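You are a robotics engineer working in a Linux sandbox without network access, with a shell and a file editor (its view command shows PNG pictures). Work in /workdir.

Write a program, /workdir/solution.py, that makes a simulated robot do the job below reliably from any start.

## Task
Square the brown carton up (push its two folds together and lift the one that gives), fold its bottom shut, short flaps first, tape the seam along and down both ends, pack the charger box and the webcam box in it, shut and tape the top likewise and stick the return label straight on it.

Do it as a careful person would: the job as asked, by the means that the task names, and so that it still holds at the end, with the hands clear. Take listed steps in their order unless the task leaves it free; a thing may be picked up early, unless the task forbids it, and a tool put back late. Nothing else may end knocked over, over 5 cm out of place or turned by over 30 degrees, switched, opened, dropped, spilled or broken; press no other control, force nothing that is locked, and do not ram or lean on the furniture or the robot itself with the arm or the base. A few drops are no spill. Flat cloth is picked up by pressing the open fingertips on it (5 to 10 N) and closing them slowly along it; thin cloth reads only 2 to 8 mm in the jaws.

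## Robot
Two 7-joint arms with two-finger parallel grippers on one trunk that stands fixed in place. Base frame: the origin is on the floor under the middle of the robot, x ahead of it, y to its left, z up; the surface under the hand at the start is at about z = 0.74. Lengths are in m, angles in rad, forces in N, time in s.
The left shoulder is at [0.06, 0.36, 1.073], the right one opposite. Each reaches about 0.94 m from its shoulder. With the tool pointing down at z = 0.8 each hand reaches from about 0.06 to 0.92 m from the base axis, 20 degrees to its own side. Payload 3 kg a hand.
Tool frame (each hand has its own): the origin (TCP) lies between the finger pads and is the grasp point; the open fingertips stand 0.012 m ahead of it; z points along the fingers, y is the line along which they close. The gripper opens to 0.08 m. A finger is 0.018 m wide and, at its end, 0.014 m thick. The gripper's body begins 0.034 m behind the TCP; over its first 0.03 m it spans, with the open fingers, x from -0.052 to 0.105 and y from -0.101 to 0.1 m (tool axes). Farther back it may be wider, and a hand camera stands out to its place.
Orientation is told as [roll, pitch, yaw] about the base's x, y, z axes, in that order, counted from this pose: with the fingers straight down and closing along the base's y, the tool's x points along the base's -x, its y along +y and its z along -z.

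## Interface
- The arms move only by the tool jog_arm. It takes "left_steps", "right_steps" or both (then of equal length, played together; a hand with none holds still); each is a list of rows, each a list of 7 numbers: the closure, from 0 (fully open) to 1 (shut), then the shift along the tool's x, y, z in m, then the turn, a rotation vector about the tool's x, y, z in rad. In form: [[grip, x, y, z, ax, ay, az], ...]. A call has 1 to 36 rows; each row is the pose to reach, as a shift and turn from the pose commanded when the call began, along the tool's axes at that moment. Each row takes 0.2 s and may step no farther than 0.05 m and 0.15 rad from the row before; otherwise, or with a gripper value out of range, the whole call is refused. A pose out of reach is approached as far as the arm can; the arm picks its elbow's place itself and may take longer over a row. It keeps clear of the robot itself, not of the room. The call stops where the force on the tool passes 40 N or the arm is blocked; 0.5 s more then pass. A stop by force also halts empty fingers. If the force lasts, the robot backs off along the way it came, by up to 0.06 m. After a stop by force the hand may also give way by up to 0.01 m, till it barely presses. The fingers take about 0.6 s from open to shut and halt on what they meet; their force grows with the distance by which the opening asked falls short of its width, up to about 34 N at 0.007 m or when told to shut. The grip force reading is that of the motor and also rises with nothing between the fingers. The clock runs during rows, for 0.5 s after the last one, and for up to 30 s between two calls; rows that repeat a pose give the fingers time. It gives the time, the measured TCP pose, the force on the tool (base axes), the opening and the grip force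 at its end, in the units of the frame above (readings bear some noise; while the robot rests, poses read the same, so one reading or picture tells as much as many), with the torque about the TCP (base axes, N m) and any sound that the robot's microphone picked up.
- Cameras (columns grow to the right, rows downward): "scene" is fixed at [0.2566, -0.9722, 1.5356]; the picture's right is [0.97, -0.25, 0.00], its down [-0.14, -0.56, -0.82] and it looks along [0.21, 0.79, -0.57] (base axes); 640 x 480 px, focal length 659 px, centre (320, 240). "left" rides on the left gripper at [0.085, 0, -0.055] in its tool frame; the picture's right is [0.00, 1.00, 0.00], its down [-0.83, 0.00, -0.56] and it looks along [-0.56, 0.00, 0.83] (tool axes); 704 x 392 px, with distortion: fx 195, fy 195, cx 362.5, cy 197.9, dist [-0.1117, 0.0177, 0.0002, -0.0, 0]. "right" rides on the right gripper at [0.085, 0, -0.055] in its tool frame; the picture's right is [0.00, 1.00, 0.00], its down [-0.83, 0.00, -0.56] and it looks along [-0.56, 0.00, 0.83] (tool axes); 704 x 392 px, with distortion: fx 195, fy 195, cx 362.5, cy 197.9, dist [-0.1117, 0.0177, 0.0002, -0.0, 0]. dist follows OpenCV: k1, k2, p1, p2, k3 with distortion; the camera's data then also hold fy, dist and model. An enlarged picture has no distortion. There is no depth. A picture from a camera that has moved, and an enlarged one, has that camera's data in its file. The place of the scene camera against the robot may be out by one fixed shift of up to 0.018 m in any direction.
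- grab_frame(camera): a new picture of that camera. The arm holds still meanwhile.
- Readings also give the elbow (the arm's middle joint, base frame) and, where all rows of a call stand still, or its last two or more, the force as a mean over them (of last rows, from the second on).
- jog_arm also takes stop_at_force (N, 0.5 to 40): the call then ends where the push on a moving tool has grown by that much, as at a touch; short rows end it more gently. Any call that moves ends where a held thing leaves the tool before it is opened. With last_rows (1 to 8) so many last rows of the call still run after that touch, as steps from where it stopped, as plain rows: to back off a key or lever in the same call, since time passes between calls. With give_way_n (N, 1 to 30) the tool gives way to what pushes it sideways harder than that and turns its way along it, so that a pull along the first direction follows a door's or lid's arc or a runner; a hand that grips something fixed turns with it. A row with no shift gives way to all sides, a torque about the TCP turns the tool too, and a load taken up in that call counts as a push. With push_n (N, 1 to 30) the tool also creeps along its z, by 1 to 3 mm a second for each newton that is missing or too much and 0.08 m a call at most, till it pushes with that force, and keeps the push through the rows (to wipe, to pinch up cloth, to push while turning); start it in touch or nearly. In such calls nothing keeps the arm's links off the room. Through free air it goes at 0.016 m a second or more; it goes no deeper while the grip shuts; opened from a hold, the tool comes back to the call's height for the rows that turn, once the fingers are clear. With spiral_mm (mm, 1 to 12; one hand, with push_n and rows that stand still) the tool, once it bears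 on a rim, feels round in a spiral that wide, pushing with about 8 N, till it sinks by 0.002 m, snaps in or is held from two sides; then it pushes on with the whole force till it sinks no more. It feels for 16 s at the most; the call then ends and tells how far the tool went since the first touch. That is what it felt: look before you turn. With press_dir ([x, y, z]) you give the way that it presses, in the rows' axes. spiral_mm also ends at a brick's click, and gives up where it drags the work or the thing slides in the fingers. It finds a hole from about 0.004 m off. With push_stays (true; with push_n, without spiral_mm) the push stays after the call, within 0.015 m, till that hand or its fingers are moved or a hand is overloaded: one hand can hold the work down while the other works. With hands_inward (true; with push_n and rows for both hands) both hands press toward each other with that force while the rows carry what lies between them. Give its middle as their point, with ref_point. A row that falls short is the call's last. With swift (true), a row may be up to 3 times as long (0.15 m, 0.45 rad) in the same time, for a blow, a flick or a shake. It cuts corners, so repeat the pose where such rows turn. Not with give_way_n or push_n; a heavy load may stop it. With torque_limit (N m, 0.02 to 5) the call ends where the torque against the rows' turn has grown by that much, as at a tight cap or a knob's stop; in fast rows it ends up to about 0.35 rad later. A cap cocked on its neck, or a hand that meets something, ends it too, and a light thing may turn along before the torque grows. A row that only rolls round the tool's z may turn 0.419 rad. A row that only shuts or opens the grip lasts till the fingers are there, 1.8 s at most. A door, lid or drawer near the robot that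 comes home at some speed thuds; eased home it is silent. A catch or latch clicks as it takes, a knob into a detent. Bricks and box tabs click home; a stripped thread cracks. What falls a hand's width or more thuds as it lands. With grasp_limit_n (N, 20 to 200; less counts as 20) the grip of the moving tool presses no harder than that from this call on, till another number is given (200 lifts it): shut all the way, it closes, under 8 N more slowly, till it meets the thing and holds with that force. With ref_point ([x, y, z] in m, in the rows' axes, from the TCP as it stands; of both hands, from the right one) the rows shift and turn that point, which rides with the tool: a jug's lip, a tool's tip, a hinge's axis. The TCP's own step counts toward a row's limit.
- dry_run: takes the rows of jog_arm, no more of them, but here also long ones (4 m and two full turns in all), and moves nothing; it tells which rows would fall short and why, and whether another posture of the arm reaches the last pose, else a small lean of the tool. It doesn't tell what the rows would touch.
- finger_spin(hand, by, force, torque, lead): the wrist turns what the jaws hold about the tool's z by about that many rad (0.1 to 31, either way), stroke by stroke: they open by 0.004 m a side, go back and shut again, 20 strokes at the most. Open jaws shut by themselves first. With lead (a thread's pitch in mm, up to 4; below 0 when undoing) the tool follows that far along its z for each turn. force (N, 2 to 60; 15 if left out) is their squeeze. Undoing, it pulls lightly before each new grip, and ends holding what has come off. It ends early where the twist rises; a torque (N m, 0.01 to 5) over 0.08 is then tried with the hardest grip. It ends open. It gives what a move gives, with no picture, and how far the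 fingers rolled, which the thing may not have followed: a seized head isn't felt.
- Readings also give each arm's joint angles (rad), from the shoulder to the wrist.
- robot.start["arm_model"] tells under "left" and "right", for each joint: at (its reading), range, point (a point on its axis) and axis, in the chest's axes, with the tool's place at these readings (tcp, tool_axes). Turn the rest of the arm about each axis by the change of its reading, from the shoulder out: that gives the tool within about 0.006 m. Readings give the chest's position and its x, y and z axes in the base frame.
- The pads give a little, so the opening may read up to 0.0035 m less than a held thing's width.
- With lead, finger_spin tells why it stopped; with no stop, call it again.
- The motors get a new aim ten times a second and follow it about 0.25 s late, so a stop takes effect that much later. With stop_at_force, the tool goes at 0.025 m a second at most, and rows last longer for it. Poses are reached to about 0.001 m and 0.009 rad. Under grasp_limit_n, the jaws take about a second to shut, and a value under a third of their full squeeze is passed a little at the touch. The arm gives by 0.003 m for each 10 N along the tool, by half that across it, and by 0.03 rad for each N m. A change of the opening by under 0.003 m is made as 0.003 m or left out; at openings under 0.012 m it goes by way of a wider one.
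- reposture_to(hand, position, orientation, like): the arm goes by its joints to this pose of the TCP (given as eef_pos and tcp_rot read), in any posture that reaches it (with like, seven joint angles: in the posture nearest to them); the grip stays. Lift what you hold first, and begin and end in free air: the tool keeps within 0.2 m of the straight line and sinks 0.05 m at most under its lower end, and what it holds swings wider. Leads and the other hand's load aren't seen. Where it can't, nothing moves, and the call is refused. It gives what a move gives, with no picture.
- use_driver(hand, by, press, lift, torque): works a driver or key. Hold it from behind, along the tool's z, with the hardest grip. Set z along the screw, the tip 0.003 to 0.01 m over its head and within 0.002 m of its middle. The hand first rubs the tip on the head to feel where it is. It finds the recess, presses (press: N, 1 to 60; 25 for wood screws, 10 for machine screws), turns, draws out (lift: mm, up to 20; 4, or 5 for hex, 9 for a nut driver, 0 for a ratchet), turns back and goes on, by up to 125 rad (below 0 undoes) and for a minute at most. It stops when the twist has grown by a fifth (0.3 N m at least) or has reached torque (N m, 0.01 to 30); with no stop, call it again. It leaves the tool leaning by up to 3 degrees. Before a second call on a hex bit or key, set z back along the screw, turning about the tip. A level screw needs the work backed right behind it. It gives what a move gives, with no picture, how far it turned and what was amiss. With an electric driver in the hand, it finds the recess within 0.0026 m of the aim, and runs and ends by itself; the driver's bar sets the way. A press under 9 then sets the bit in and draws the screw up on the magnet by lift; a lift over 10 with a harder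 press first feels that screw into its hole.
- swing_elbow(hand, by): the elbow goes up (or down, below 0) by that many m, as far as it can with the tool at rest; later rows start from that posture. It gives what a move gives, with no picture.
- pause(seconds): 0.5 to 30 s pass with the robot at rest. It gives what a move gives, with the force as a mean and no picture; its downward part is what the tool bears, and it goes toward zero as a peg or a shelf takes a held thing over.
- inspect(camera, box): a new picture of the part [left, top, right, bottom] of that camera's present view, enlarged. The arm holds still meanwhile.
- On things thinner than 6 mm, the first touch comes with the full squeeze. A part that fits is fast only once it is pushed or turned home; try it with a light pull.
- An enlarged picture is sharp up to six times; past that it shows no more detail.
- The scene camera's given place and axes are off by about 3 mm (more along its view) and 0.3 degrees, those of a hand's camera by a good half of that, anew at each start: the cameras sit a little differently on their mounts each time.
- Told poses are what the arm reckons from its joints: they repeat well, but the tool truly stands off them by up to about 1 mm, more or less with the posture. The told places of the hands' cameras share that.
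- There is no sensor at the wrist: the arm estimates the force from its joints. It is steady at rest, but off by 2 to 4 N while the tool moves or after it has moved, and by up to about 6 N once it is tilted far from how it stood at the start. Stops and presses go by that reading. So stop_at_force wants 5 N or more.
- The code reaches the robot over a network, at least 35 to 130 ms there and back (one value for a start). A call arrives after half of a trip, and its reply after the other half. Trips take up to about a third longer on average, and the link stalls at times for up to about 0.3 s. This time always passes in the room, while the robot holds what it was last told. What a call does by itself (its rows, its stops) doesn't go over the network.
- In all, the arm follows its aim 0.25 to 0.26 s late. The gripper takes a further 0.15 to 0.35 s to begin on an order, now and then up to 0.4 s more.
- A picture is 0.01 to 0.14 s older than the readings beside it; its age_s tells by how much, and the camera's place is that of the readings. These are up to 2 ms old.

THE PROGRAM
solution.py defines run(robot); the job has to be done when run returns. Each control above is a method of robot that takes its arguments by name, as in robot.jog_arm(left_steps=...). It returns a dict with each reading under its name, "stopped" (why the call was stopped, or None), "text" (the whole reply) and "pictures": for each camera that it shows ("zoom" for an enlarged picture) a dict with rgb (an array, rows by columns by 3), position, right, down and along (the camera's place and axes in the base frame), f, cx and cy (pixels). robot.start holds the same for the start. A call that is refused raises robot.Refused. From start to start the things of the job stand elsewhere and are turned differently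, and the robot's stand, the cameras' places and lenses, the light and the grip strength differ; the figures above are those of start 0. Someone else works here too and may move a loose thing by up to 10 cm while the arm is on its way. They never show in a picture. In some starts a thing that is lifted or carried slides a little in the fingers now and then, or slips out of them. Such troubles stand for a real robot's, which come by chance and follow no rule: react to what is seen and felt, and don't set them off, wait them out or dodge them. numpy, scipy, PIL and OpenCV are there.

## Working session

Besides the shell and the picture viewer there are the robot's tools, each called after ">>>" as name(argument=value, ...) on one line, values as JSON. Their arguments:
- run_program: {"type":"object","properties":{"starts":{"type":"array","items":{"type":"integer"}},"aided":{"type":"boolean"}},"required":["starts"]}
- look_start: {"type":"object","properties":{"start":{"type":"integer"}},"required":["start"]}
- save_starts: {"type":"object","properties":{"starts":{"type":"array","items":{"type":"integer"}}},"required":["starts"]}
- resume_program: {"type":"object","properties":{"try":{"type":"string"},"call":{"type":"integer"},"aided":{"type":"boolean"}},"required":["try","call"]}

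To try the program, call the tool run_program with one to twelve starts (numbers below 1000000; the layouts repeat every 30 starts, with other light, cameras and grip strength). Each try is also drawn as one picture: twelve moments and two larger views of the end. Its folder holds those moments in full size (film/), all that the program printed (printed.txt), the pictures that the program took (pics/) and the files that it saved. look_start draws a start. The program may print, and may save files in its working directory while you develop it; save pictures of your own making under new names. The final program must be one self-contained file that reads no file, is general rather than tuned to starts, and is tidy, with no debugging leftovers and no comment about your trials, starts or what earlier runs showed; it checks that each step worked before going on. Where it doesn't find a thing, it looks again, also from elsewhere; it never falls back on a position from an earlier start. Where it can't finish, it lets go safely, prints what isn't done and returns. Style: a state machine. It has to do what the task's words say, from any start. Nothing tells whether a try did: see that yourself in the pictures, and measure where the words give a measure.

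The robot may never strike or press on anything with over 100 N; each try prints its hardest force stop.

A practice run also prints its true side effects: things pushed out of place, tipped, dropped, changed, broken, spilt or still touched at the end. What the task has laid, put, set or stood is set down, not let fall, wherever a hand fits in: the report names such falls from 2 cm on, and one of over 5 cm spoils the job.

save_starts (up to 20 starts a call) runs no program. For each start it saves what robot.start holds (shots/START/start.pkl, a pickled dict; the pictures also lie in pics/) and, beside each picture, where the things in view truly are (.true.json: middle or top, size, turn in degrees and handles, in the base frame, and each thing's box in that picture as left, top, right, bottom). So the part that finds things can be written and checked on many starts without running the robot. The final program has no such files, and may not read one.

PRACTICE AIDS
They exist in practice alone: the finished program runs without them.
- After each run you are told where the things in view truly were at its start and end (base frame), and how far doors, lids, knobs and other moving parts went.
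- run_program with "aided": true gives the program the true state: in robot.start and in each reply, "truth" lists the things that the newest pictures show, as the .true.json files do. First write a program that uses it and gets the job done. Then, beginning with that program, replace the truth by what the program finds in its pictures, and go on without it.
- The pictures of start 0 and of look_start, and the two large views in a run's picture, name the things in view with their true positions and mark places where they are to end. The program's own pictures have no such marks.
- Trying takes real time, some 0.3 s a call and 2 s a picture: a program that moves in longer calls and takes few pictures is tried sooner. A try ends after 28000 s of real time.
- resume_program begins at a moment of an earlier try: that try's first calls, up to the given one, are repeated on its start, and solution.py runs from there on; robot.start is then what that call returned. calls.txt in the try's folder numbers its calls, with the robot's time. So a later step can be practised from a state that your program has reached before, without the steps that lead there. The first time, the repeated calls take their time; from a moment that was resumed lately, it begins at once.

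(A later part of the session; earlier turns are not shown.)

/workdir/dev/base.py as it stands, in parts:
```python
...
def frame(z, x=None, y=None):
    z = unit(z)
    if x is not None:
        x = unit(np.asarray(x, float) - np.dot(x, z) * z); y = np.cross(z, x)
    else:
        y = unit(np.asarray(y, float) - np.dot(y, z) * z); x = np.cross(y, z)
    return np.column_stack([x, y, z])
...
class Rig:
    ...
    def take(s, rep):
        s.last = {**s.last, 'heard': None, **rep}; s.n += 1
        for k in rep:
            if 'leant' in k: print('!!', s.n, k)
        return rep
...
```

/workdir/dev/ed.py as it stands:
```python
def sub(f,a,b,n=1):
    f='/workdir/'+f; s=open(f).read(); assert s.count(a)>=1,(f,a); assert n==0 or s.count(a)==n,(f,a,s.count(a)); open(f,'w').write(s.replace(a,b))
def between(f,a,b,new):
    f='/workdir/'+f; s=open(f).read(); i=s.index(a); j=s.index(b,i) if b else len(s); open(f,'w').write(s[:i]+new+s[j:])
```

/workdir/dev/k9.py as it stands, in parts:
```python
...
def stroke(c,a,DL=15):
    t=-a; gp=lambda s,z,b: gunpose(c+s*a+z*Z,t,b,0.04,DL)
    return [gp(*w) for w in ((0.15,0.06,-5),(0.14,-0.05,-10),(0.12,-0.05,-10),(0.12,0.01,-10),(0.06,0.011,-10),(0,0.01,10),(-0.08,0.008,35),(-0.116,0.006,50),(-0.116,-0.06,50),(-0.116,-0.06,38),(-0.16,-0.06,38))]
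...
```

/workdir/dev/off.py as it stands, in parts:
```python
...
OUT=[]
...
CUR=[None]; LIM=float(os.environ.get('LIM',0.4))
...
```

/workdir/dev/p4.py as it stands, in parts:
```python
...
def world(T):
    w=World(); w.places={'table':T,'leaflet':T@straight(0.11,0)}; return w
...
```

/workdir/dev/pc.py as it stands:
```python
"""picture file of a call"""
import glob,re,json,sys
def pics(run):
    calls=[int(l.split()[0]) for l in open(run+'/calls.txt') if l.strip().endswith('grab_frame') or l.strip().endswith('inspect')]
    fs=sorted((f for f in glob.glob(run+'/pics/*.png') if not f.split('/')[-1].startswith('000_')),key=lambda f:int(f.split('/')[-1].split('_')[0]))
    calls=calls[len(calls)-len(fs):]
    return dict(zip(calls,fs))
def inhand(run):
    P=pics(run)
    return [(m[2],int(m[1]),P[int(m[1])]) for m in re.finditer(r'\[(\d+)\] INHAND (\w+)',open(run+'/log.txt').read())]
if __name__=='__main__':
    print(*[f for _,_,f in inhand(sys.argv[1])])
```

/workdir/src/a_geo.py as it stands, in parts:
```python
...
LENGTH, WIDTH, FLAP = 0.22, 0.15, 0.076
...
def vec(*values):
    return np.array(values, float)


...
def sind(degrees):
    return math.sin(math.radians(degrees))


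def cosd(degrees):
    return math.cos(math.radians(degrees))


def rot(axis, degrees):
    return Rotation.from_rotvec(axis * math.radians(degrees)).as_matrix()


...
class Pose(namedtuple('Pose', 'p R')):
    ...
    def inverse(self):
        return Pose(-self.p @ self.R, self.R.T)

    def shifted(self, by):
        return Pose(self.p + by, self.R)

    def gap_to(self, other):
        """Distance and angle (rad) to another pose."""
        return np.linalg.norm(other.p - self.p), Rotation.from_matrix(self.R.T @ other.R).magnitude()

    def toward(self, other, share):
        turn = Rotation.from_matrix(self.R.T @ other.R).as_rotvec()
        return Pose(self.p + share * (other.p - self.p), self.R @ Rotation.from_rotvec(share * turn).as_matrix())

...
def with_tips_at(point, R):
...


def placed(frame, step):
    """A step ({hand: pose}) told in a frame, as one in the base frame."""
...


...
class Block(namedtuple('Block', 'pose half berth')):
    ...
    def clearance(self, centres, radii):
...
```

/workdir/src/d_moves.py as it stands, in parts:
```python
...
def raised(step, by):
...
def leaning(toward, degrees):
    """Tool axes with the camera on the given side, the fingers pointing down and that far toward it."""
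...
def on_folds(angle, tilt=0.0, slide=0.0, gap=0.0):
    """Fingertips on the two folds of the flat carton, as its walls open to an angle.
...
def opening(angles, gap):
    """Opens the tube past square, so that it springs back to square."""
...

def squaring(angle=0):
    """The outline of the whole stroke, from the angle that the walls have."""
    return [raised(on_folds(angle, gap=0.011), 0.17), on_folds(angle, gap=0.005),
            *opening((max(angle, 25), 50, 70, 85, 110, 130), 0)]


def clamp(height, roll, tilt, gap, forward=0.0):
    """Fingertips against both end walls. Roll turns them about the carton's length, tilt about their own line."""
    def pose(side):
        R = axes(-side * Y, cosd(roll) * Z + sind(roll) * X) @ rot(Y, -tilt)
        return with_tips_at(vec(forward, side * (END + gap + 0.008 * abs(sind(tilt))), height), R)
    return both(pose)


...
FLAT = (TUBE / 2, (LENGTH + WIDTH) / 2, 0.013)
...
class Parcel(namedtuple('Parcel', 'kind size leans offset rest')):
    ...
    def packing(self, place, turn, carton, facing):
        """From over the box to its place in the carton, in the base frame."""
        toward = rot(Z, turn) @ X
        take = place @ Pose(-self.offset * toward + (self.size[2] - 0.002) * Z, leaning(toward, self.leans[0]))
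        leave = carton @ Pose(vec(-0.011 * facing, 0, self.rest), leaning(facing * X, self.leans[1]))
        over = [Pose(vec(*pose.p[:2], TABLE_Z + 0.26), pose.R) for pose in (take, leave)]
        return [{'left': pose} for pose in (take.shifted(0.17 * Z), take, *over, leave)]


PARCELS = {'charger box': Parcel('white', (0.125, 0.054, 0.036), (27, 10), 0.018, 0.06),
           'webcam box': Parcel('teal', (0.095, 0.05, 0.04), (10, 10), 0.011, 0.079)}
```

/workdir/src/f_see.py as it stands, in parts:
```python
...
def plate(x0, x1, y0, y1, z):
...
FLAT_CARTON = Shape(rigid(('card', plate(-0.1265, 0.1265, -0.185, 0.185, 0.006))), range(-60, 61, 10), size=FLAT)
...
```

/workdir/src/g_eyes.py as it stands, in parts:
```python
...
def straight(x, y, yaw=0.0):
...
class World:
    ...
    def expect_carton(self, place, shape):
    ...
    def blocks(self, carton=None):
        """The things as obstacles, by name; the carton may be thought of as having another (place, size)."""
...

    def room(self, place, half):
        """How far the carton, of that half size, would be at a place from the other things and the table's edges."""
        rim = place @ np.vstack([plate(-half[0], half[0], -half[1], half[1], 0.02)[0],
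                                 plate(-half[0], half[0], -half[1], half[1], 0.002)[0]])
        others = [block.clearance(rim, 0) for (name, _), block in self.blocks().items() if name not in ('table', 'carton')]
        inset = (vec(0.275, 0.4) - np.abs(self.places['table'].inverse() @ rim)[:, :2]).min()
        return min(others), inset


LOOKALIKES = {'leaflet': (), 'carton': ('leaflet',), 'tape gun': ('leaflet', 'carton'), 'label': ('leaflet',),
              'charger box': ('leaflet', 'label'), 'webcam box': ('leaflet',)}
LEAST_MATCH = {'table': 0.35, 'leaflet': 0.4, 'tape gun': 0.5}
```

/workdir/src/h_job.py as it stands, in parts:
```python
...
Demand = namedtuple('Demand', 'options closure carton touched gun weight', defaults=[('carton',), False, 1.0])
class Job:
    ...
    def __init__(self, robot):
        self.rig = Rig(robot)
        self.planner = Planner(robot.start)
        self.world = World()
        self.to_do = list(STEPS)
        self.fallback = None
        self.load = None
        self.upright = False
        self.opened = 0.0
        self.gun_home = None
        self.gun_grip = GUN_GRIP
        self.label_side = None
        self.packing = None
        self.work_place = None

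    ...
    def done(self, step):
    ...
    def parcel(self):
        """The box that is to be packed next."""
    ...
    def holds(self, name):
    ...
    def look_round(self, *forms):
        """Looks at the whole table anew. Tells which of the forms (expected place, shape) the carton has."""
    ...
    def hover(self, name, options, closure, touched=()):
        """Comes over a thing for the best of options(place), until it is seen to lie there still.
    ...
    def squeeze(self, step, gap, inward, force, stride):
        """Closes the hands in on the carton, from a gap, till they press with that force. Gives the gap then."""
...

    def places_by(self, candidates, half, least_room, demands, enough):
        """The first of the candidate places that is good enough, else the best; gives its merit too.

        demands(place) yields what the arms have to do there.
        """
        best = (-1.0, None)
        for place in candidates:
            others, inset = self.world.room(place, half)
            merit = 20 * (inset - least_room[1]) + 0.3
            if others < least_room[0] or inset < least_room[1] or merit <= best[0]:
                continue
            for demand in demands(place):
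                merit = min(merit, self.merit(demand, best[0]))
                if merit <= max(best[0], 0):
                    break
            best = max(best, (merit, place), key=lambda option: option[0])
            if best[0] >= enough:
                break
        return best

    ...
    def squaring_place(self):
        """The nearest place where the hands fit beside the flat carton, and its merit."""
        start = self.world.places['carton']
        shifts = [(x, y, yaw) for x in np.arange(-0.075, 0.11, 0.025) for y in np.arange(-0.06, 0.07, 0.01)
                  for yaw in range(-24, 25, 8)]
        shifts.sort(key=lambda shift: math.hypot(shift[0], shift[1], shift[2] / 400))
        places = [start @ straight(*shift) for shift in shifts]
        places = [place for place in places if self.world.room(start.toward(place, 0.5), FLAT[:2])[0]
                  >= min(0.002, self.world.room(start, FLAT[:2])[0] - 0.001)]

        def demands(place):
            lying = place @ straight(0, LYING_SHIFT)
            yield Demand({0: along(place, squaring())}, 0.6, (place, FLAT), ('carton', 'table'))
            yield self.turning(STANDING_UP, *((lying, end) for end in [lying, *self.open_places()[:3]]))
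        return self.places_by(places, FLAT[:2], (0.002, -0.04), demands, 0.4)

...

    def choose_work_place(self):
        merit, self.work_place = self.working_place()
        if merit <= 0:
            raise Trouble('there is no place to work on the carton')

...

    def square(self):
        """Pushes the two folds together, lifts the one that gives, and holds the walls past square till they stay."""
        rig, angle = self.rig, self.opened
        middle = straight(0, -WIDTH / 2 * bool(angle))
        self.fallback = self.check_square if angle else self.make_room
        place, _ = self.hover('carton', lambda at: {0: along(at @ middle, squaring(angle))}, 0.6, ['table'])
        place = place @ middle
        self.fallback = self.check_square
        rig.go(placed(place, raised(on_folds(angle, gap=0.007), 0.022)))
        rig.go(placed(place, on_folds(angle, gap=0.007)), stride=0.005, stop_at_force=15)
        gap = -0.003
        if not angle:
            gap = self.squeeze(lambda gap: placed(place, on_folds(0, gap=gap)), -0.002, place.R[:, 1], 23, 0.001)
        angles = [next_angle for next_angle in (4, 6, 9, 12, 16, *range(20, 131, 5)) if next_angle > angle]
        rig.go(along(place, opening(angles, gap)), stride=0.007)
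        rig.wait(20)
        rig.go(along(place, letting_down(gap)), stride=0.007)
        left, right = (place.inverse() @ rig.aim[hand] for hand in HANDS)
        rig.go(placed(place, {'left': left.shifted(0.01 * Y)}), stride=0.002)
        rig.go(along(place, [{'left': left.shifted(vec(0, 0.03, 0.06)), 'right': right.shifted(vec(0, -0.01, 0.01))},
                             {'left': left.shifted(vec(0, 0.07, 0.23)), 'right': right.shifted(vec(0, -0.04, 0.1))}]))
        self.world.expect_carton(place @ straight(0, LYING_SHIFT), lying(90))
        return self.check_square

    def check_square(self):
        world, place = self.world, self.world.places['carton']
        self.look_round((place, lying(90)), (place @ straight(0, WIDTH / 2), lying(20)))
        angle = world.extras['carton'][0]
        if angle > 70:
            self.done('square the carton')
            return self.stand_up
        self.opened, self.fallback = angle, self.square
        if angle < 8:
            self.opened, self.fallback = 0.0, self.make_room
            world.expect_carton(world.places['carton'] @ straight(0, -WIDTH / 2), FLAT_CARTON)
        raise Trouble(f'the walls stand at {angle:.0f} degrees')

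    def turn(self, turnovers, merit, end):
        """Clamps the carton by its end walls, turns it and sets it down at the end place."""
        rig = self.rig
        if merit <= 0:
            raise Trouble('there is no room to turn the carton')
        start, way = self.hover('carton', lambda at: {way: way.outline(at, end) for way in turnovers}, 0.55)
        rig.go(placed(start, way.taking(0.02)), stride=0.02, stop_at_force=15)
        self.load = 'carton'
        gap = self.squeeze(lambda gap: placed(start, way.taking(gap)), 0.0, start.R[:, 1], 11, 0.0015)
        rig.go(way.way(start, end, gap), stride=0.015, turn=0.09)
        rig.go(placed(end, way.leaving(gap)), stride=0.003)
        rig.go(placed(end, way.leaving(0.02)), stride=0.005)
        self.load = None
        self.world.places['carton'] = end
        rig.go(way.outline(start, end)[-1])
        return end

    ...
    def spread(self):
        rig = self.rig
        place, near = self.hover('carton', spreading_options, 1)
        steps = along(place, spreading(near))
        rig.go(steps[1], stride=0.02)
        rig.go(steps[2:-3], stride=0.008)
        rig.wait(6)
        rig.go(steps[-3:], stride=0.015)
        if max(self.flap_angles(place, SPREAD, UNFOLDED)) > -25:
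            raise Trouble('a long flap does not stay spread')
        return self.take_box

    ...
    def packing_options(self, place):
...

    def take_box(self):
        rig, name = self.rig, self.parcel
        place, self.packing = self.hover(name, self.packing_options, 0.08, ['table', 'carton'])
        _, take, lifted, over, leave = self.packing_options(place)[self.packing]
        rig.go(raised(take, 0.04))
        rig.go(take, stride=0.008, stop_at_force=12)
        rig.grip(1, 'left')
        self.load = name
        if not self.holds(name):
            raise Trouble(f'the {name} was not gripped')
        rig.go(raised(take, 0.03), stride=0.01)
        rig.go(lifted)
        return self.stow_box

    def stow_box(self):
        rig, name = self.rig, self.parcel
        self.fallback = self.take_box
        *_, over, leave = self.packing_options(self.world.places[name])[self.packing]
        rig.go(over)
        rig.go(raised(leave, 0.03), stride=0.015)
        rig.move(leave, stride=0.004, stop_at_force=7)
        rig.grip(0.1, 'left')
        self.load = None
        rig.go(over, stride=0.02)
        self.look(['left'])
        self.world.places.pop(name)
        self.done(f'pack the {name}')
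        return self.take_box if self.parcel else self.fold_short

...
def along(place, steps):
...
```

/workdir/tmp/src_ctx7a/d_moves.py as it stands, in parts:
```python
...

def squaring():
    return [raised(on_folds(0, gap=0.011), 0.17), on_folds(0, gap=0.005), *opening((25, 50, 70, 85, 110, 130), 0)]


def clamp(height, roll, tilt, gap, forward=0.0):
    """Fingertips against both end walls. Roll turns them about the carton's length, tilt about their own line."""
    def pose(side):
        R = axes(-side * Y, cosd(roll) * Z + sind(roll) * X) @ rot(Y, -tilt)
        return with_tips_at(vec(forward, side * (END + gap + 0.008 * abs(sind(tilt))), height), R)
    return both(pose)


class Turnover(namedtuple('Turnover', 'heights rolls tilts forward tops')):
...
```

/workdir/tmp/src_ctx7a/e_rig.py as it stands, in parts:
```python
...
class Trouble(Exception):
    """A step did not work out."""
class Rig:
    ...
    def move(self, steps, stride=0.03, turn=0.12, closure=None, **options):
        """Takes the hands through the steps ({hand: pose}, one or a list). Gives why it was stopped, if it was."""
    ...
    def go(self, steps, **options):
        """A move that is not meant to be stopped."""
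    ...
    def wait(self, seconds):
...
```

```bash
cd /workdir; sed -n 1,140p runs/051_start33/log.txt | cut -c1-170; ls runs/051_start33 | head -60; cat dev/make.py
```

```text
[0] == survey t=0.0
  plan 0 0.98 right joint limit
  route 1.00 ['right', 'left']
  [1] rep right FL[-0.1, 0.9, 0.3] FR[-1.0, 2.3, 0.2] w 0.08 0.08  
  [2] rep right FL[0.5, 0.7, 0.8] FR[-0.5, 2.1, -0.1] w 0.08 0.08  
  [3] rep left FL[0.5, 0.4, 0.9] FR[-2.4, 1.3, -0.1] w 0.08 0.08  
  [4] rep left FL[1.7, 1.1, 0.1] FR[-2.1, 0.7, -0.4] w 0.08 0.08  
  [5] jog LR FL[1.5, 1.0, 0.3] FR[-2.1, 0.7, -0.4] w 0.08 0.08  
  [7] truth mid None front None 
  [8] spy table m=0.55 [ 0.576 -0.08 ] -0.1 ex=[] 
  [8] spy leaflet m=0.86 [ 0.687 -0.081] 0.1 ex=[] 
  [8] spy carton m=0.96 [ 0.499 -0.091] -11.4 ex=[] 
  [8] spy tape gun m=0.79 [ 0.413 -0.398] 2.5 ex=[] 
  [8] spy label m=0.89 [0.652 0.235] -0.0 ex=[] 
  [8] spy charger box m=0.91 [0.373 0.226] 146.8 ex=[] 
  [8] spy webcam box m=0.90 [0.534 0.266] 145.6 ex=[] 
[8] == make_room t=6.8
  place[squaring_place] 0.54 (array([ 0.503, -0.072]), -11) 1.7s
  place[working_place] 0.53 (array([ 0.386, -0.16 ]), -8) 4.8s
  plan 0 0.73 other arm
  route 1.00 ['left', 'right']
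  [9] rep left FL[-0.1, 0.8, 2.8] FR[-3.0, 1.0, -0.7] w 0.08 0.08  
  [10] rep left FL[1.2, 1.0, 0.6] FR[-0.9, 0.6, -0.6] w 0.08 0.08  
  [11] rep right FL[1.1, 0.3, 0.2] FR[-2.2, 0.5, 1.4] w 0.08 0.08  
  [12] rep right FL[1.2, -0.7, 0.6] FR[-1.9, 1.2, -0.5] w 0.08 0.08  
  [13] rep right FL[1.3, -0.9, 0.8] FR[-1.3, -0.1, 0.3] w 0.08 0.08  
  [14] rep right FL[1.0, -1.1, 0.5] FR[-2.7, 1.1, 0.1] w 0.08 0.08  
  [15] jog LR FL[1.1, -1.0, 0.2] FR[-2.4, 1.2, -0.5] w 0.08 0.08  
  [16] jog LR FL[1.1, -1.1, 0.1] FR[-2.3, 1.2, -0.5] w 0.0324 0.0324  
  [18] truth mid None front None bbf=0 btf=0 bw=178 fbf=0 ftf=0 lbf=0 ltf=0 lw=2 rbf=-0 rw=2
  [19] spy carton m=1.06 [ 0.497 -0.091] -11.6 ex=[] moved [-1. -0.] -0.2
  [20] jog LR FL[-0.6, 0.3, 0.2] FR[-1.6, 0.6, -1.2] w 0.0324 0.0324  
  [21] jog LR FL[-4.1, 4.0, 13.4] FR[-5.8, -1.8, 24.0] w 0.0324 0.0324  
  [22] jog LR FL[1.2, -4.9, 11.5] FR[-2.8, -6.5, 19.8] w 0.0324 0.0324  
  [23] jog LR FL[0.0, 0.4, -0.2] FR[-1.3, 0.9, -2.2] w 0.0324 0.0324  
[23] == square t=34.5
  plan 0 0.54 right ('tape gun', 122)
  route 1.00 ['left', 'right']
  [24] rep left FL[1.0, 0.2, 0.4] FR[-2.1, 0.0, -1.7] w 0.0324 0.0324  
  [25] rep left FL[1.1, 0.5, -1.2] FR[-1.3, 0.7, -0.9] w 0.0324 0.0324  
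  [26] rep right FL[1.3, 0.5, -1.3] FR[-1.4, 2.2, 0.2] w 0.0324 0.0324  
  [27] rep right FL[1.4, 0.4, -1.0] FR[-2.5, 0.6, 0.8] w 0.0324 0.0324  
  [28] jog LR FL[1.5, 0.4, -0.9] FR[-1.8, 1.3, 0.5] w 0.0324 0.0324  
  [29] jog LR FL[1.5, 0.5, -0.9] FR[-1.8, 1.3, 0.5] w 0.0324 0.0324  
  [31] truth mid [ 0.504 -0.07   0.746] front ([0.518, 0.003, 0.742], -101.0, 0) bbf=0 btf=0 bw=178 lbf=0 ltf=0 lw=2 rbf=0 rtf=0 rw=2
  [32] spy carton m=1.04 [ 0.503 -0.07 ] -11.6 ex=[] moved [0. 1.] -0.2
  [33] jog LR FL[0.0, 0.5, 0.9] FR[-0.2, 0.5, -0.8] w 0.0324 0.0324  
  [34] jog LR FL[0.0, 0.0, 1.5] FR[-0.3, 1.0, 1.0] w 0.0324 0.0324  
  [35] jog LR FL[1.4, 4.6, 0.7] FR[-2.2, -4.7, 0.0] w 0.0324 0.0324  
  [36] jog LR FL[1.7, 7.3, 1.9] FR[-3.4, -7.7, 1.7] w 0.0324 0.0324  
  [37] jog LR FL[2.4, 9.5, 1.1] FR[-3.7, -8.9, 0.7] w 0.0324 0.0324  
  [38] jog LR FL[2.7, 10.5, 1.2] FR[-3.6, -9.1, 0.8] w 0.0324 0.0324  
  [39] jog LR FL[3.3, 12.9, 2.1] FR[-3.6, -12.0, 2.2] w 0.0324 0.0324  
  [40] jog LR FL[4.0, 14.8, 1.3] FR[-3.9, -13.9, 0.6] w 0.0324 0.0324  
  [41] jog LR FL[3.6, 17.6, 1.9] FR[-4.6, -16.3, 1.4] w 0.0324 0.0324  
  [42] jog LR FL[4.0, 19.4, 2.6] FR[-5.8, -19.7, 3.6] w 0.0324 0.0324  
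  [43] jog LR FL[4.6, 21.2, 2.4] FR[-5.8, -21.4, 1.3] w 0.0324 0.0324  
  [44] jog LR FL[4.8, 23.3, 2.9] FR[-7.1, -23.3, 4.2] w 0.0324 0.0324  
  [45] jog LR FL[-0.3, -0.5, 0.9] FR[-1.6, 1.6, -0.5] w 0.0324 0.0324  
  [46] jog LR FL[0.1, 0.3, 0.4] FR[-1.2, 1.3, -1.3] w 0.0324 0.0324  
  [47] pau  FL[-0.1, 0.3, 0.2] FR[-0.7, 0.6, -1.5] w 0.0324 0.0324  
  [48] jog LR FL[0.1, 0.7, 1.6] FR[-1.0, 1.9, -1.1] w 0.0324 0.0324  
  [49] jog L FL[0.5, -1.2, 1.7] FR[-0.9, 1.9, -1.1] w 0.0324 0.0324  
  [50] jog LR FL[-0.5, -0.8, 0.5] FR[-2.3, 0.8, -1.0] w 0.0324 0.0324  
[50] == check_square t=98.1
  plan 0 0.98 right joint limit
  route 1.00 ['left', 'right']
  [51] rep left FL[1.7, 0.5, 0.1] FR[-2.4, 0.4, -0.4] w 0.0324 0.0324  
  [52] rep left FL[0.4, 0.6, -0.8] FR[-1.2, 1.4, -1.4] w 0.0324 0.0324  
  [53] rep left FL[1.0, 0.0, -0.4] FR[-1.8, 0.1, -0.6] w 0.0324 0.0324  
  [54] rep left FL[0.3, 0.5, 0.8] FR[-1.0, 2.2, -0.6] w 0.0324 0.0324  
  [55] rep right FL[-0.3, 0.8, 0.6] FR[0.2, 1.4, -2.2] w 0.0324 0.0324  
  [56] rep right FL[0.0, 0.5, 0.1] FR[-0.5, 1.1, -1.9] w 0.0324 0.0324  
  [57] rep right FL[-0.8, 0.8, -0.3] FR[-1.9, 1.4, -1.5] w 0.0324 0.0324  
  [58] rep right FL[-0.5, 0.2, 0.6] FR[-0.8, 3.0, -0.7] w 0.0324 0.0324  
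  [59] jog LR FL[-0.7, 0.3, 0.6] FR[-0.5, 2.4, -1.1] w 0.0324 0.0324  
  [61] truth mid None front None lbf=0
  [62] spy carton m=0.88 [ 0.498 -0.129] -10.5 ex=[179.] moved [  7. -31.] 1.1
  [62] spy carton m=0.96 [0.526 0.026] -11.4 ex=[8.] moved [  3. 127.] 0.2
  [62] spy tape gun m=0.94 [ 0.413 -0.398] 2.6 ex=[] moved [-0.  0.] 0.1
  [62] spy label m=1.05 [0.653 0.235] -0.1 ex=[] moved [2. 0.] -0.0
  [62] spy charger box m=1.07 [0.374 0.226] 146.6 ex=[] moved [-1.  0.] -0.3
  [62] spy webcam box m=1.05 [0.536 0.265] 146.5 ex=[] moved [-2. -0.] 0.8
[62] TROUBLE <run_path>.Trouble: the walls stand at 8 degrees
  [63] jog LR FL[0.2, 0.1, -0.2] FR[0.4, 0.1, -1.8] w 0.0324 0.0324  
[63] == make_room t=115.1
  place[squaring_place] 0.54 (array([ 0.511, -0.047]), -11) 0.5s
  place[working_place] 0.53 (array([ 0.386, -0.16 ]), -8) 2.0s
[63] == square t=115.1
  plan 0 0.54 left ('label', 1)
  route 1.00 ['left', 'right']
  [64] rep left FL[0.3, 0.4, 1.0] FR[-0.6, 0.9, -1.4] w 0.0324 0.0324  
  [65] rep left FL[-0.7, 0.0, 1.5] FR[-1.2, 0.0, -1.5] w 0.0324 0.0324  
  [66] rep left FL[0.0, 0.6, 2.1] FR[-0.2, 0.0, -1.6] w 0.0324 0.0324  
  [67] rep left FL[1.6, -0.9, 0.3] FR[-0.5, -0.5, -1.1] w 0.0324 0.0324  
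  [68] rep right FL[1.5, -0.9, 0.0] FR[-1.5, 2.2, 1.3] w 0.0324 0.0324  
  [69] rep right FL[1.5, -0.6, 0.3] FR[-1.6, -0.4, -0.3] w 0.0324 0.0324  
  [70] rep right FL[1.3, -0.6, 0.2] FR[-1.2, 0.3, 0.7] w 0.0324 0.0324  
  [71] rep right FL[0.1, -0.3, 0.2] FR[0.0, 0.7, 0.5] w 0.0324 0.0324  
  [72] jog LR FL[0.3, -0.2, 0.3] FR[0.1, 0.7, 0.4] w 0.0324 0.0324  
  [73] jog LR FL[0.1, -0.2, 0.2] FR[0.1, 0.7, 0.5] w 0.0324 0.0324  
  [75] truth mid [ 0.508 -0.046  0.758] front ([0.522, 0.026, 0.742], -101.0, 0) bbf=0 btf=0 bw=170 lbf=0 ltf=0 lw=10 rbf=-0 rtf=-0 rw=10
  [76] spy carton m=0.61 [ 0.509 -0.05 ] -11.2 ex=[] moved [-2. -3.] 0.2
  [77] jog LR FL[-0.2, 1.2, 1.8] FR[-1.1, 2.4, 0.1] w 0.0324 0.0324  
  [78] jog LR FL[0.8, -0.4, 1.1] FR[-1.7, 1.9, -0.1] w 0.0324 0.0324  
  [79] jog LR FL[2.1, 3.7, 0.8] FR[-2.8, -4.3, 0.1] w 0.0324 0.0324  
  [80] jog LR FL[1.8, 5.4, 1.2] FR[-3.2, -6.1, 0.4] w 0.0324 0.0324  
  [81] jog LR FL[2.1, 7.5, 1.4] FR[-4.1, -7.9, 0.7] w 0.0324 0.0324  
  [82] jog LR FL[2.8, 9.6, 1.4] FR[-5.1, -10.3, 1.2] w 0.0324 0.0324  
  [83] jog LR FL[2.5, 12.2, 2.0] FR[-5.3, -12.2, 0.8] w 0.0324 0.0324  
  [84] jog LR FL[3.1, 14.2, 2.2] FR[-5.9, -14.7, 1.9] w 0.0324 0.0324  
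  [85] jog LR FL[3.9, 16.1, 2.0] FR[-5.0, -16.9, 2.3] w 0.0324 0.0324  
  [86] jog LR FL[4.7, 17.5, 2.2] FR[-5.5, -17.8, 2.6] w 0.0324 0.0324  
  [87] jog LR FL[5.3, 19.5, 2.3] FR[-6.5, -19.7, 2.8] w 0.0324 0.0324  
  [88] jog LR FL[4.4, 22.3, 2.9] FR[-7.5, -21.8, 3.3] w 0.0324 0.0324  
  [89] jog LR FL[1.7, -1.5, 0.1] FR[-2.4, 1.1, 0.5] w 0.0324 0.0324  
  [90] jog LR FL[0.0, -0.1, 0.3] FR[-0.5, 2.0, -0.7] w 0.0324 0.0324  
  [91] pau  FL[0.0, 0.1, 0.4] FR[-0.4, 2.2, -0.6] w 0.0324 0.0324  
  [92] jog LR FL[0.3, -0.5, 0.7] FR[-1.1, 2.1, 0.0] w 0.0324 0.0324  
  [93] jog L FL[0.1, -2.2, 0.7] FR[-1.2, 2.0, 0.0] w 0.0324 0.0324  
  [94] jog LR FL[-0.1, 0.1, -1.6] FR[-1.6, 0.2, -0.7] w 0.0324 0.0324  
[94] == check_square t=188.4
  plan 0 0.98 right joint limit
  route 1.00 ['left', 'right']
  [95] rep left FL[0.1, -0.7, 0.6] FR[-3.1, 1.3, -0.8] w 0.0324 0.0324  
  [96] rep left FL[1.1, 0.1, -0.2] FR[-2.0, 3.1, 0.1] w 0.0324 0.0324  
  [97] rep left FL[1.9, -0.3, 0.3] FR[-3.0, 1.8, -1.0] w 0.0324 0.0324  
  [98] rep left FL[0.7, -0.2, -0.2] FR[-1.1, 1.5, -1.6] w 0.0324 0.0324  
  [99] rep right FL[0.3, 0.0, 0.7] FR[-1.3, 2.1, -1.1] w 0.0324 0.0324  
  [100] rep right FL[-0.1, -0.7, 0.5] FR[-1.2, 0.3, -1.0] w 0.0324 0.0324  
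  [101] rep right FL[-0.9, -0.1, 0.8] FR[-0.1, 1.1, -1.7] w 0.0324 0.0324  
  [102] rep right FL[-0.9, -0.7, -0.1] FR[-0.7, 1.9, -0.2] w 0.0324 0.0324  
  [103] jog LR FL[-0.7, -0.8, -0.1] FR[-1.2, 1.5, -0.9] w 0.0324 0.0324  
  [105] truth mid None front None lbf=0
  [106] spy carton m=0.88 [ 0.501 -0.107] -10.6 ex=[179.] moved [  4. -30.] 0.6
  [106] spy carton m=0.96 [0.53  0.048] -11.4 ex=[9.] moved [  1. 128.] -0.2
  [106] spy tape gun m=0.94 [ 0.414 -0.398] 2.7 ex=[] moved [1. 0.] 0.1
  [106] spy label m=1.04 [0.652 0.235] 0.4 ex=[] moved [-1. -0.] 0.5
  [106] spy charger box m=1.07 [0.373 0.225] 144.9 ex=[] moved [0. 1.] -1.7
  [106] spy webcam box m=1.06 [0.535 0.265] 147.2 ex=[] moved [0. 0.] 0.7
calls.txt
film
film.png
log.txt
look_007.pkl
look_018.pkl
look_031.pkl
look_061.pkl
look_075.pkl
look_105.pkl
look_115.pkl
look_125.pkl
pics
printed.txt
solution.py
spy_008_tab.jpg
spy_019_car.jpg
spy_032_car.jpg
spy_062_car.jpg
spy_062_cha.jpg
spy_062_lab.jpg
spy_062_tap.jpg
spy_062_web.jpg
spy_076_car.jpg
spy_106_car.jpg
spy_106_cha.jpg
spy_106_lab.jpg
spy_106_tap.jpg
spy_106_web.jpg
spy_116_car.jpg
spy_116_cha.jpg
spy_116_lab.jpg
spy_116_tap.jpg
spy_116_web.jpg
spy_126_car.jpg
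spy_126_cha.jpg
spy_126_lab.jpg
spy_126_tap.jpg
spy_126_web.jpg
st_000_survey.pkl
st_008_make_room.pkl
st_023_square.pkl
st_050_check_square.pkl
st_063_make_room.pkl
st_063_square.pkl
st_094_check_square.pkl
st_107_square.pkl
st_108_check_square.pkl
st_117_square.pkl
st_118_check_square.pkl
"""make.py [final] [until=state] [from=runs/x/st_..pkl] [truth] [x=dev/exp.py]"""
import sys,glob,pickle,base64
a=dict((x.split('=')+[''])[:2] for x in sys.argv[1:])
s=''.join(open(f).read() for f in sorted(glob.glob('/workdir/src/*.py')))
if 'final' not in a:
    b=lambda d:f"__import__('pickle').loads(__import__('base64').b64decode({base64.b64encode(d)!r}))"
    s+=f"\nTRUTH={'truth' in a}\nUNTIL={a.get('until')!r}\nSTATES={open('/workdir/dev/states.txt').read().split()!r}\n"
    if 'from' in a:
        f=glob.glob(a['from'])[0]; print(f)
        s+=f"RESUME={b(open(f,'rb').read())}\nARM_MODEL={pickle.load(open('/workdir/shots/16/start.pkl','rb'))['arm_model']!r}\n"
    else: s+="RESUME=None\n"
    s+=open('/workdir/dev/hook.py').read()
    if 'x' in a: s+='\n'+open(a['x']).read()
compile(s,'solution.py','exec'); open(a.get('out','/workdir/solution.py'),'w').write(s)
```

```bash
cd /workdir; cat dev/ed.py dev/off.py dev/lk.py; sed -n 60,127p src/b_arm.py | grep -n "def hand_balls" -A22; grep -n "def hand_balls" -A22 src/b_arm.py
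```

```text
def sub(f,a,b,n=1):
    f='/workdir/'+f; s=open(f).read(); assert s.count(a)>=1,(f,a); assert n==0 or s.count(a)==n,(f,a,s.count(a)); open(f,'w').write(s.replace(a,b))
def between(f,a,b,new):
    f='/workdir/'+f; s=open(f).read(); i=s.index(a); j=s.index(b,i) if b else len(s); open(f,'w').write(s[:i]+new+s[j:])
"""offline plan chain: off.py layouts..."""
import sys,glob,pickle,time,os
sys.path.insert(0,'/workdir/dev')
from lay import layout
exec(''.join(open(f).read() for f in sorted(glob.glob('/workdir/src/*.py'))))
np.set_printoptions(precision=2,suppress=True,linewidth=200)
def world_of(s):
    fs=[f for f in sorted(glob.glob('/workdir/runs/*/st_*_make_room.pkl')) if int(f.split('start')[1].split('/')[0])%30==s]
    if fs: return {k:Pose(v[1],v[2]) for k,v in pickle.load(open(fs[-1],'rb'))['world']['places'].items()}
    T=layout(s); P={}
    L=T['carton leaflet']; lf=spot(*L['centre'][:2],L['yaw']+90); P['leaflet']=lf@straight(-0.076,0); P['table']=lf@straight(-0.185,0)
    if 'brown carton' in T: F=T['brown carton']; P['carton']=spot(*F['centre'][:2],F['yaw']+90)@straight(0,-0.075)
    else:
        W=T['brown carton back wall']; ax=W['axis']; P['carton']=spot(*W['centre'][:2],math.degrees(math.atan2(ax[1],ax[0])))@straight(0,0.075)
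        if abs(P['carton'].yaw)>90: P['carton']=spot(*W['centre'][:2],P['carton'].yaw+180)@straight(0,0.075)
    for n in PARCELS: P[n]=spot(*T[n]['centre'][:2],T[n]['yaw'])
    G=T.get('red tape gun'); P['tape gun']=spot(*G['handles'][0][:2],G['yaw']) if G else P['table']@straight(-0.163,-0.316,2)
    G=T.get('return label'); P['label']=spot(*G['centre'][:2],G['yaw']+90) if G else P['table']@straight(0.076,0.315)
    return P
class Fake:
    class Refused(Exception): pass
    def __init__(s,n):
        s.start=pickle.load(open(f'/workdir/shots/{n}/start.pkl','rb')); s.arms={h:Arm(h,s.start) for h in HANDS}
        s.q={h:vec(*s.start[h+'_joint angles']) for h in HANDS}; s.aim={h:s.arms[h].pose(s.q[h]) for h in HANDS}; s.calls=0
    def rep(s):
        r={'stopped':None}; s.calls+=1
        for h in HANDS:
            p=s.arms[h].pose(s.q[h]); r.update({h+'_eef_pos':p.p,h+'_tcp_rot':Rotation.from_matrix(p.R@DOWN).as_euler('xyz'),h+'_joint angles':s.q[h],h+'_width':0.022})
        return r
    def jog_arm(s,**a):
        for h in HANDS:
            base=s.aim[h]
            for row in a.get(h+'_steps',[]):
                s.aim[h]=base@Pose(vec(*row[1:4]),Rotation.from_rotvec(row[4:]).as_matrix()); s.q[h]=s.arms[h].solve(s.q[h][None],s.aim[h],2)[0][0]
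        return s.rep()
    def pause(s,seconds): return s.rep()
    def reposture_to(s,hand,position,like,orientation):
        s.q[hand]=vec(*like); s.aim[hand]=s.arms[hand].pose(s.q[hand]); return s.rep()
OUT=[]
def spy(w,name,*forms):
    if name not in w.places: w.places[name]=TRUE[name]
    if forms: w.places[name],w.shapes[name]=forms[0]
    w.extras[name]=[u for u,_ in w.shapes[name].extras]
    return True
Job.holds=lambda j,n: j.load==n and n is not None
World.spy=spy; Job.look=lambda *a,**k:None
def squeeze(j,step,gap,*a): j.rig.go(step(-0.004)); return -0.004
Job.squeeze=squeeze
_roll=TapeStroke.roll
TapeStroke.roll=lambda t,*w,**k:(_roll(t,*w,**k)[0]*0,['rip','snap'])
def _press(t,point,inward,reach,force): t.roll(vec(*point)+reach/2*vec(*inward[1:],0)*(reach>0.01)); return True
TapeStroke.press=_press
locate_held_gun=lambda *a:(slid(0,0,float(os.environ.get('DROOP',0))),1)
World.classify=lambda w,*a:w.views.update(left=None)
_ap=Job.approach
def ap(j,options,scene,*a):
    key,plan=j.best(options,scene,*a)
    if plan.merit<LIM: OUT.append(f'{CUR[0]}={plan.merit:.2f}({"".join(c for c in plan.why if c not in "(),\'0123456789")[:14].strip()})')
    return _ap(j,options,scene,*a)
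Job.approach=ap
_route=Planner.route
def route(p,*a):
    r=_route(p,*a)
    if r[0]<0.5: OUT.append(f'route:{CUR[0]}={r[0]:.2f}')
    return r
Planner.route=route
CUR=[None]; LIM=float(os.environ.get('LIM',0.4))
def one(n):
    global TRUE
    TRUE=world_of(n); OUT.clear(); t=time.time(); job=Job(Fake(n)); state=job.survey; f=lambda p:f'{p.p[0]:.2f},{p.p[1]:.2f},{p.yaw:.0f}'
    try:
        while state:
            CUR[0]=state.__name__; old=job.world.places.get('carton'); state=state(); new=job.world.places.get('carton')
            if CUR[0]=='move_gun_aside': OUT.append('GUN')
            if CUR[0] in('make_room','stand_up','carry','turn_over','shove') and old.gap_to(new)[0]>0.005: OUT.append(f'{CUR[0][:2]}>{f(new)}')
    except Trouble as e: OUT.append(f'TROUBLE {CUR[0]} {e} '+str([(f.name,f.line or f.lineno) for f in __import__('traceback').extract_tb(e.__traceback__)[1:]])+str(job.rig.postures))
    return f'{n:2d} T{f(TRUE["table"])} {time.time()-t:.0f}s '+' '.join(OUT)
if __name__=='__main__':
    from multiprocessing import Pool
    with Pool(2) as p:
        for r in p.imap(one,[int(a) for a in sys.argv[1:]] or range(30)): print(r,flush=True)
"""load a look: views(run, n)"""
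import sys,glob,json,pickle
sys.path.insert(0,'/workdir/dev')
exec(''.join(open(f).read() for f in sorted(glob.glob('/workdir/src/*.py'))))
from PIL import Image
from pc import pics
np.set_printoptions(precision=3,suppress=True,linewidth=200)
START=pickle.load(open('/workdir/shots/16/start.pkl','rb')); ARMS={h:Arm(h,START) for h in HANDS}
def load(f):
    d=json.load(open(f[:-4]+'.json')); d['rgb']=np.array(Image.open(f).convert('RGB')); return d
def world_at(f):
    run=f.rsplit('/',1)[0]; L=pickle.load(open(f,'rb')); P=pics(run)
    balls=[ARMS[h].balls(L['q'][h],hand_balls(L['widths'][h])) for h in HANDS]; arms=[np.concatenate(p) for p in zip(*balls)]
    w=World(); w.views={h:View(load(P[c]),arms) for h,c in L['calls'].items()}; w.places={k:Pose(*v) for k,v in L['places'].items()}; w.greys=L['greys']
    return w,L
def bgr(v): return np.clip(v.rgb[:,:,::-1],0,255).astype(np.uint8).copy()
def draw(im,v,faces,col=(0,255,0)):
    cv2.drawContours(im,cv2.findContours(v.silhouette(faces),cv2.RETR_LIST,cv2.CHAIN_APPROX_NONE)[0],-1,col,1); return im
def mapim(m): return (np.dstack([np.clip(-m,0,1),np.clip(m,0,1),0*m])*255).astype(np.uint8)
13:def hand_balls(width):
14-    fingers = [(0, side * (width / 2 + out), z, radius) for side in (-1, 1)
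15-               for out, z, radius in ((0.006, 0.002, 0.0105), (0.012, -0.013, 0.012), (0.02, -0.028, 0.014))]
16-    return np.vstack([HAND_BALLS, fingers])
17-
18-
19-def twists(tool, points, directions):
20-    """How each joint moves and turns the tool; a turn counts as the way that it makes at 0.3 m."""
21-    return np.concatenate([np.cross(directions, tool[..., None, :] - points), 0.3 * directions], -1)
22-
23-
24-class Arm:
25-    """Kinematics of one arm. Joint angles come in arrays of any number of postures."""
26-
27-    def __init__(self, hand, start):
28-        model, chest = start['arm_model'][hand], vec(*start['chest position'])
29-        left, _, right = np.linalg.svd(np.transpose(model['tool_axes']))
30-        self.hand = hand
31-        self.at = vec(*model['at'])
32-        self.low, self.high = np.transpose(model['range'])
33-        self.points = chest + model['point']
34-        self.axes = np.array([unit(vec(*axis)) for axis in model['axis']])
35-        self.tool = Pose(chest + model['tcp'], left @ right)
```

```bash
cd /workdir; sed -n 1,13p src/b_arm.py; python - <<'E'
import sys; sys.path.insert(0,'dev')
from ed import *
J='src/h_job.py'; M='src/d_moves.py'; G='src/g_eyes.py'
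# --- squaring retry
sub(J,"        self.opened = 0.0\n","")
between(J,"    def square(self):","        rig.wait(20)",'''    def square(self):
        """Pushes the two folds together, lifts the one that gives, and holds the walls past square till they stay."""
        rig = self.rig
        self.fallback = self.make_room
        place, _ = self.hover('carton', lambda at: {0: along(at, squaring())}, 0.6, ['table'])
        self.fallback = self.check_square
        rig.go(placed(place, raised(on_folds(0, gap=0.007), 0.022)))
        rig.go(placed(place, on_folds(0, gap=0.007)), stride=0.005, stop_at_force=15)
        gap = self.squeeze(lambda gap: placed(place, on_folds(0, gap=gap)), -0.002, place.R[:, 1], 23, 0.001)
        rig.go(along(place, opening((4, 6, 9, 12, 16, *range(20, 131, 5)), gap)), stride=0.007)
''')
between(J,"        if angle > 70:","    def turn(self",'''        if angle < 70:
            self.fallback = self.flatten
            raise Trouble(f'the walls stand at {angle:.0f} degrees')
        self.done('square the carton')
        return self.stand_up

    def flatten(self):
        """Presses the half-open carton flat again, for a new attempt."""
        rig, angle = self.rig, self.world.extras['carton'][0]
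        self.fallback = self.check_square
        place, _ = self.hover('carton', lambda at: {0: along(at, flattening(angle))}, 0.6, ['table'])
        _, near, *down, away = along(place, flattening(angle))
        rig.go(near)
        rig.move(down, stride=0.005, stop_at_force=15)
        rig.wait(15)
        rig.go(away)
        self.world.expect_carton(place @ straight(0, -WIDTH / 2), FLAT_CARTON)
        return self.make_room

''')
between(M,"def squaring(angle=0):","def clamp(",'''def squaring():
    """The outline of the whole stroke."""
    return [raised(on_folds(0, gap=0.011), 0.17), on_folds(0, gap=0.005), *opening((25, 50, 70, 85, 110, 130), 0)]


def flattening(angle):
    """The right hand presses on the upper wall of the lying carton, and follows it down from that angle."""
    way = [(angle, 0.15), (angle, 0.03), *((share * angle, 0.006) for share in (1, 0.75, 0.5, 0.25, 0)), (0, 0.15)]
    return [{'right': with_tips_at(vec(0, -WIDTH * cosd(angle), WIDTH * sind(angle) + up), leaning(Y, 0))} for angle, up in way]


''')
# --- drawing a box clear
sub(M,'''        return [{'left': pose} for pose in (take.shifted(0.17 * Z), take, *over, leave)]
''','''        return [{'left': pose} for pose in (take.shifted(0.17 * Z), take, *over, leave)]

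    def drawing(self, start, end, turn):
        """Fingertips on top of the box draw it over the table, in the base frame."""
        way = (start, 0.16), (start, 0.015), (start, -0.002), (end, -0.002), (end, 0.1)
        return [{'left': place @ with_tips_at((self.size[2] + up) * Z, leaning(rot(Z, turn) @ X, 0))} for place, up in way]
''')
between(G,"    def room(self","        inset =",'''    def room(self, place, half, name='carton'):
        """How far a thing of that half size would be, at a place, from the other things and the table's edges."""
        rim = place @ np.vstack([plate(-half[0], half[0], -half[1], half[1], z)[0] for z in (0.02, 0.002)])
        others = [block.clearance(rim, 0) for key, block in self.blocks().items() if key[0] not in ('table', name)]
''')
sub(G,'''        return min(others), inset
''','''        return min(others), inset

    def slides(self, name, half, shifts):
        """The places, nearest first, to which a thing can slide by the shifts (x, y, yaw) without meeting another."""
        start = self.places[name]
        least = min(0.002, self.room(start, half, name)[0] - 0.001)
        for shift in sorted(shifts, key=lambda shift: math.hypot(shift[0], shift[1], shift[2] / 400)):
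            place = start @ straight(*shift)
            if all(self.room(start.toward(place, share), half, name)[0] >= least for share in (0.25, 0.5, 0.75)):
                yield place
''')
sub(J,"    def places_by(self, candidates, half, least_room, demands, enough):","    def places_by(self, candidates, half, least_room, demands, enough, name='carton'):")
sub(J,"self.world.room(place, half)\n","self.world.room(place, half, name)\n")
between(J,"        start = self.world.places['carton']\n        shifts =","        def demands(place):\n            lying",'''        shifts = itertools.product(np.arange(-0.075, 0.11, 0.025), np.arange(-0.06, 0.07, 0.01), range(-24, 25, 8))

''')
sub(J,"return self.places_by(places, FLAT[:2], (0.002, -0.04), demands, 0.4)","return self.places_by(self.world.slides('carton', FLAT, shifts), FLAT, (0.002, -0.04), demands, 0.4)")
sub(J,'''    def choose_work_place(self):''','''    def taking_place(self):
        """The nearest place where the hand fits round the next box, and its merit."""
        name, start = self.parcel, self.world.places[self.parcel]
        half = vec(*PARCELS[name].size) / 2
        shifts = itertools.product(np.arange(-0.1, 0.11, 0.025), np.arange(-0.1, 0.11, 0.025), (-40, -20, 0, 20, 40))

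        def demands(place):
            yield Demand(self.packing_options(place), 0.08, None, (name, 'table', 'carton'))
            if start.gap_to(place) > (1e-6, 1e-6):
                yield Demand(self.drawing_options(start, place), 0.7, None, (name,), weight=2.0)
        return self.places_by(self.world.slides(name, half, shifts), half, (0.0, 0.0), demands, 0.3, name)

    def choose_work_place(self):''')
sub(J,'''    def take_box(self):
        rig, name = self.rig, self.parcel
''','''    def drawing_options(self, start, end):
        return {turn: PARCELS[self.parcel].drawing(start, end, turn) for turn in range(0, 360, 45)}

    def free_box(self):
        """Draws the next box away from its neighbours if the hand would not fit round it."""
        rig, name = self.rig, self.parcel
        if self.holds(name):
            return self.stow_box
        merit, end = self.taking_place()
        if merit <= 0:
            self.look_round((self.world.places['carton'], self.world.shapes['carton']))
            raise Trouble(f'there is no room round the {name}')
        if self.world.places[name].gap_to(end) > (1e-6, 1e-6):
            start, turn = self.hover(name, lambda at: self.drawing_options(at, end), 0.7)
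            _, near, *drawn, away = self.drawing_options(start, end)[turn]
            rig.go(near)
            rig.go(drawn, stride=0.005, turn=0.04)
            rig.go(away, stride=0.02)
            self.world.places[name] = end
        return self.take_box

    def take_box(self):
        rig, name = self.rig, self.parcel
        self.fallback = self.free_box
''')
sub(J,'''        self.fallback = self.take_box
        *_, over''','''        self.fallback = self.free_box
        *_, over''')
sub(J,"return self.take_box if self.parcel else self.fold_short","return self.free_box if self.parcel else self.fold_short")
sub(J,"""does not stay spread')
        return self.take_box""","""does not stay spread')
        return self.free_box""")
sub('dev/off.py',"    if CUR[0]=='move_gun_aside'","    if CUR[0]=='free_box' and job.world.places[job.parcel] is not TRUE[job.parcel]: d=TRUE[job.parcel].inverse()@job.world.places[job.parcel]; OUT.append('DRAW'+job.parcel[:3]+f(d))\n            if CUR[0]=='move_gun_aside'")
E
echo "survey make_room move_gun_aside square check_square flatten stand_up check_standing carry fold_short fold_long take_gun check_grip tape put_gun_back check_tape turn_over check_upright spread free_box take_box stow_box check_box take_label stick_label check_label" > dev/states.txt
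python dev/make.py truth until=stand_up from=runs/051_start33/st_050_check_square.pkl
(OMP_NUM_THREADS=1 python dev/off.py 8 9 11 14 15 20 24 28 > /tmp/off1.txt 2>&1 &)
```

```text
# ---------------------------------------------------------------- arms

# Balls (x, y, z, radius) that cover the hand and the last links, in the tool frame
HAND_BALLS = np.array(
    [(0, y, z, 0.03) for y in (-0.075, -0.038, 0, 0.038, 0.075) for z in (-0.064, -0.082)]
    + [(-0.036, 0, -0.07, 0.02), (-0.055, 0, -0.125, 0.028), (*HAND_CAMERA, 0.022), (0.05, 0, -0.085, 0.014),
       (0, -0.075, -0.128, 0.03)]
    + [(0, 0, z, 0.05) for z in (-0.13, -0.17, -0.21)] + [(0, 0, -0.26, 0.058)])
UPPER_ARM, LINKS, WRIST_ON, HAND = slice(0, 6), slice(7, 16), slice(13, None), slice(16, None)


def hand_balls(width):
runs/051_start33/st_050_check_square.pkl
```

>>> resume_program(try="runs/051_start33", call=50, aided=true)

```text
start 33: the program ran to its end; ended at 240 s after 70 calls; force stops 0; side effects: none; picture: runs/065_start33/film.png
truly, at the start (base frame, m): brown carton middle [0.512, -0.016, 0.742], turned -101.0 degrees; charger box middle [0.372, 0.227, 0.758], turned 146.0 degrees; brown carton inside top [0.469, -0.007, 0.818], turned -101.0 degrees; webcam box middle [0.534, 0.265, 0.76], turned -33.0 degrees; return label middle [0.65, 0.235, 0.815], turned -90.0 degrees; label feeder middle [0.676, 0.235, 0.777], turned -90.0 degrees; brown carton front bottom flap middle [0.425, 0.002, 0.742], turned to 0.0 degrees (shut 90.0, open 0.0); brown carton back bottom flap middle [0.396, -0.145, 0.751], turned to 0.0 degrees (shut 90.0, open 0.0); brown carton left bottom flap middle [0.436, 0.035, 0.748], turned to 0.0 degrees (shut 90.0, open 0.0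); brown carton back wall middle [0.483, -0.163, 0.751], turned to 178.0 degrees (shut 90.0, open 0.0); brown carton left wall middle [0.519, 0.019, 0.748], turned to 2.0 degrees (shut 90.0, open 0.0); brown carton right bottom flap middle [0.393, -0.18, 0.744], turned to -0.0 degrees (shut 90.0, open 0.0); brown carton right wall middle [0.476, -0.197, 0.744], turned to 2.0 degrees (shut 90.0, open 0.0); brown carton left top flap middle [0.603, 0.002, 0.748], turned to 0.0 degrees (shut 90.0, open 0.0); brown carton front top flap middle [0.599, -0.033, 0.742], turned to 0.0 degrees (shut 90.0, open 0.0); brown carton back top flap middle [0.57, -0.18, 0.751], turned to 0.0 degrees (shut 90.0, open 0.0)
truly, at the end (base frame, m): brown carton middle [0.505, -0.06, 0.742], turned -101.0 degrees; charger box middle [0.372, 0.227, 0.758], turned 146.0 degrees; webcam box middle [0.534, 0.265, 0.76], turned -33.0 degrees; return label middle [0.65, 0.235, 0.815], turned -90.0 degrees; red tape gun middle [0.504, -0.376, 0.769], turned 2.0 degrees
truly, parts that move: brown carton front bottom flap turns from 90 (shut) to 0 (open) degrees: 0 at the start, 0 to 0.2 on the way, 0.2 at the end; brown carton back bottom flap turns from 90 (shut) to 0 (open) degrees: 0 at the start, 0 to 0 on the way, 0 at the end; brown carton left bottom flap turns from 90 (shut) to 0 (open) degrees: 0 at the start, 0 to 0 on the way, 0 at the end; brown carton back wall turns from 90 (shut) to 0 (open) degrees: 178 at the start, 45 to 178 on the way, 98.1 at the end; brown carton left wall turns from 90 (shut) to 0 (open) degrees: 2 at the start, 2 to 135 on the way, 81.9 at the end; brown carton right bottom flap turns from 90 (shut) to 0 (open) degrees: -0 at the start, -0 to -0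 on the way, 0 at the end; brown carton right wall turns from 90 (shut) to 0 (open) degrees: 2 at the start, 2 to 135 on the way, 81.9 at the end; brown carton left top flap turns from 90 (shut) to 0 (open) degrees: 0 at the start, 0 to 0 on the way, 0 at the end
62 check_square carton moved [  6. -32.] 0.89
62 check_square carton moved [  3. 129.] 0.96
check_square: the walls stand at 9 degrees
@ 62 Not done: fold the bottom, tape the bottom, pack the charger box, pack the webcam box, fold the top, tape the top, put the tape gun back, stick the label
end 120 stand_up 92s
```

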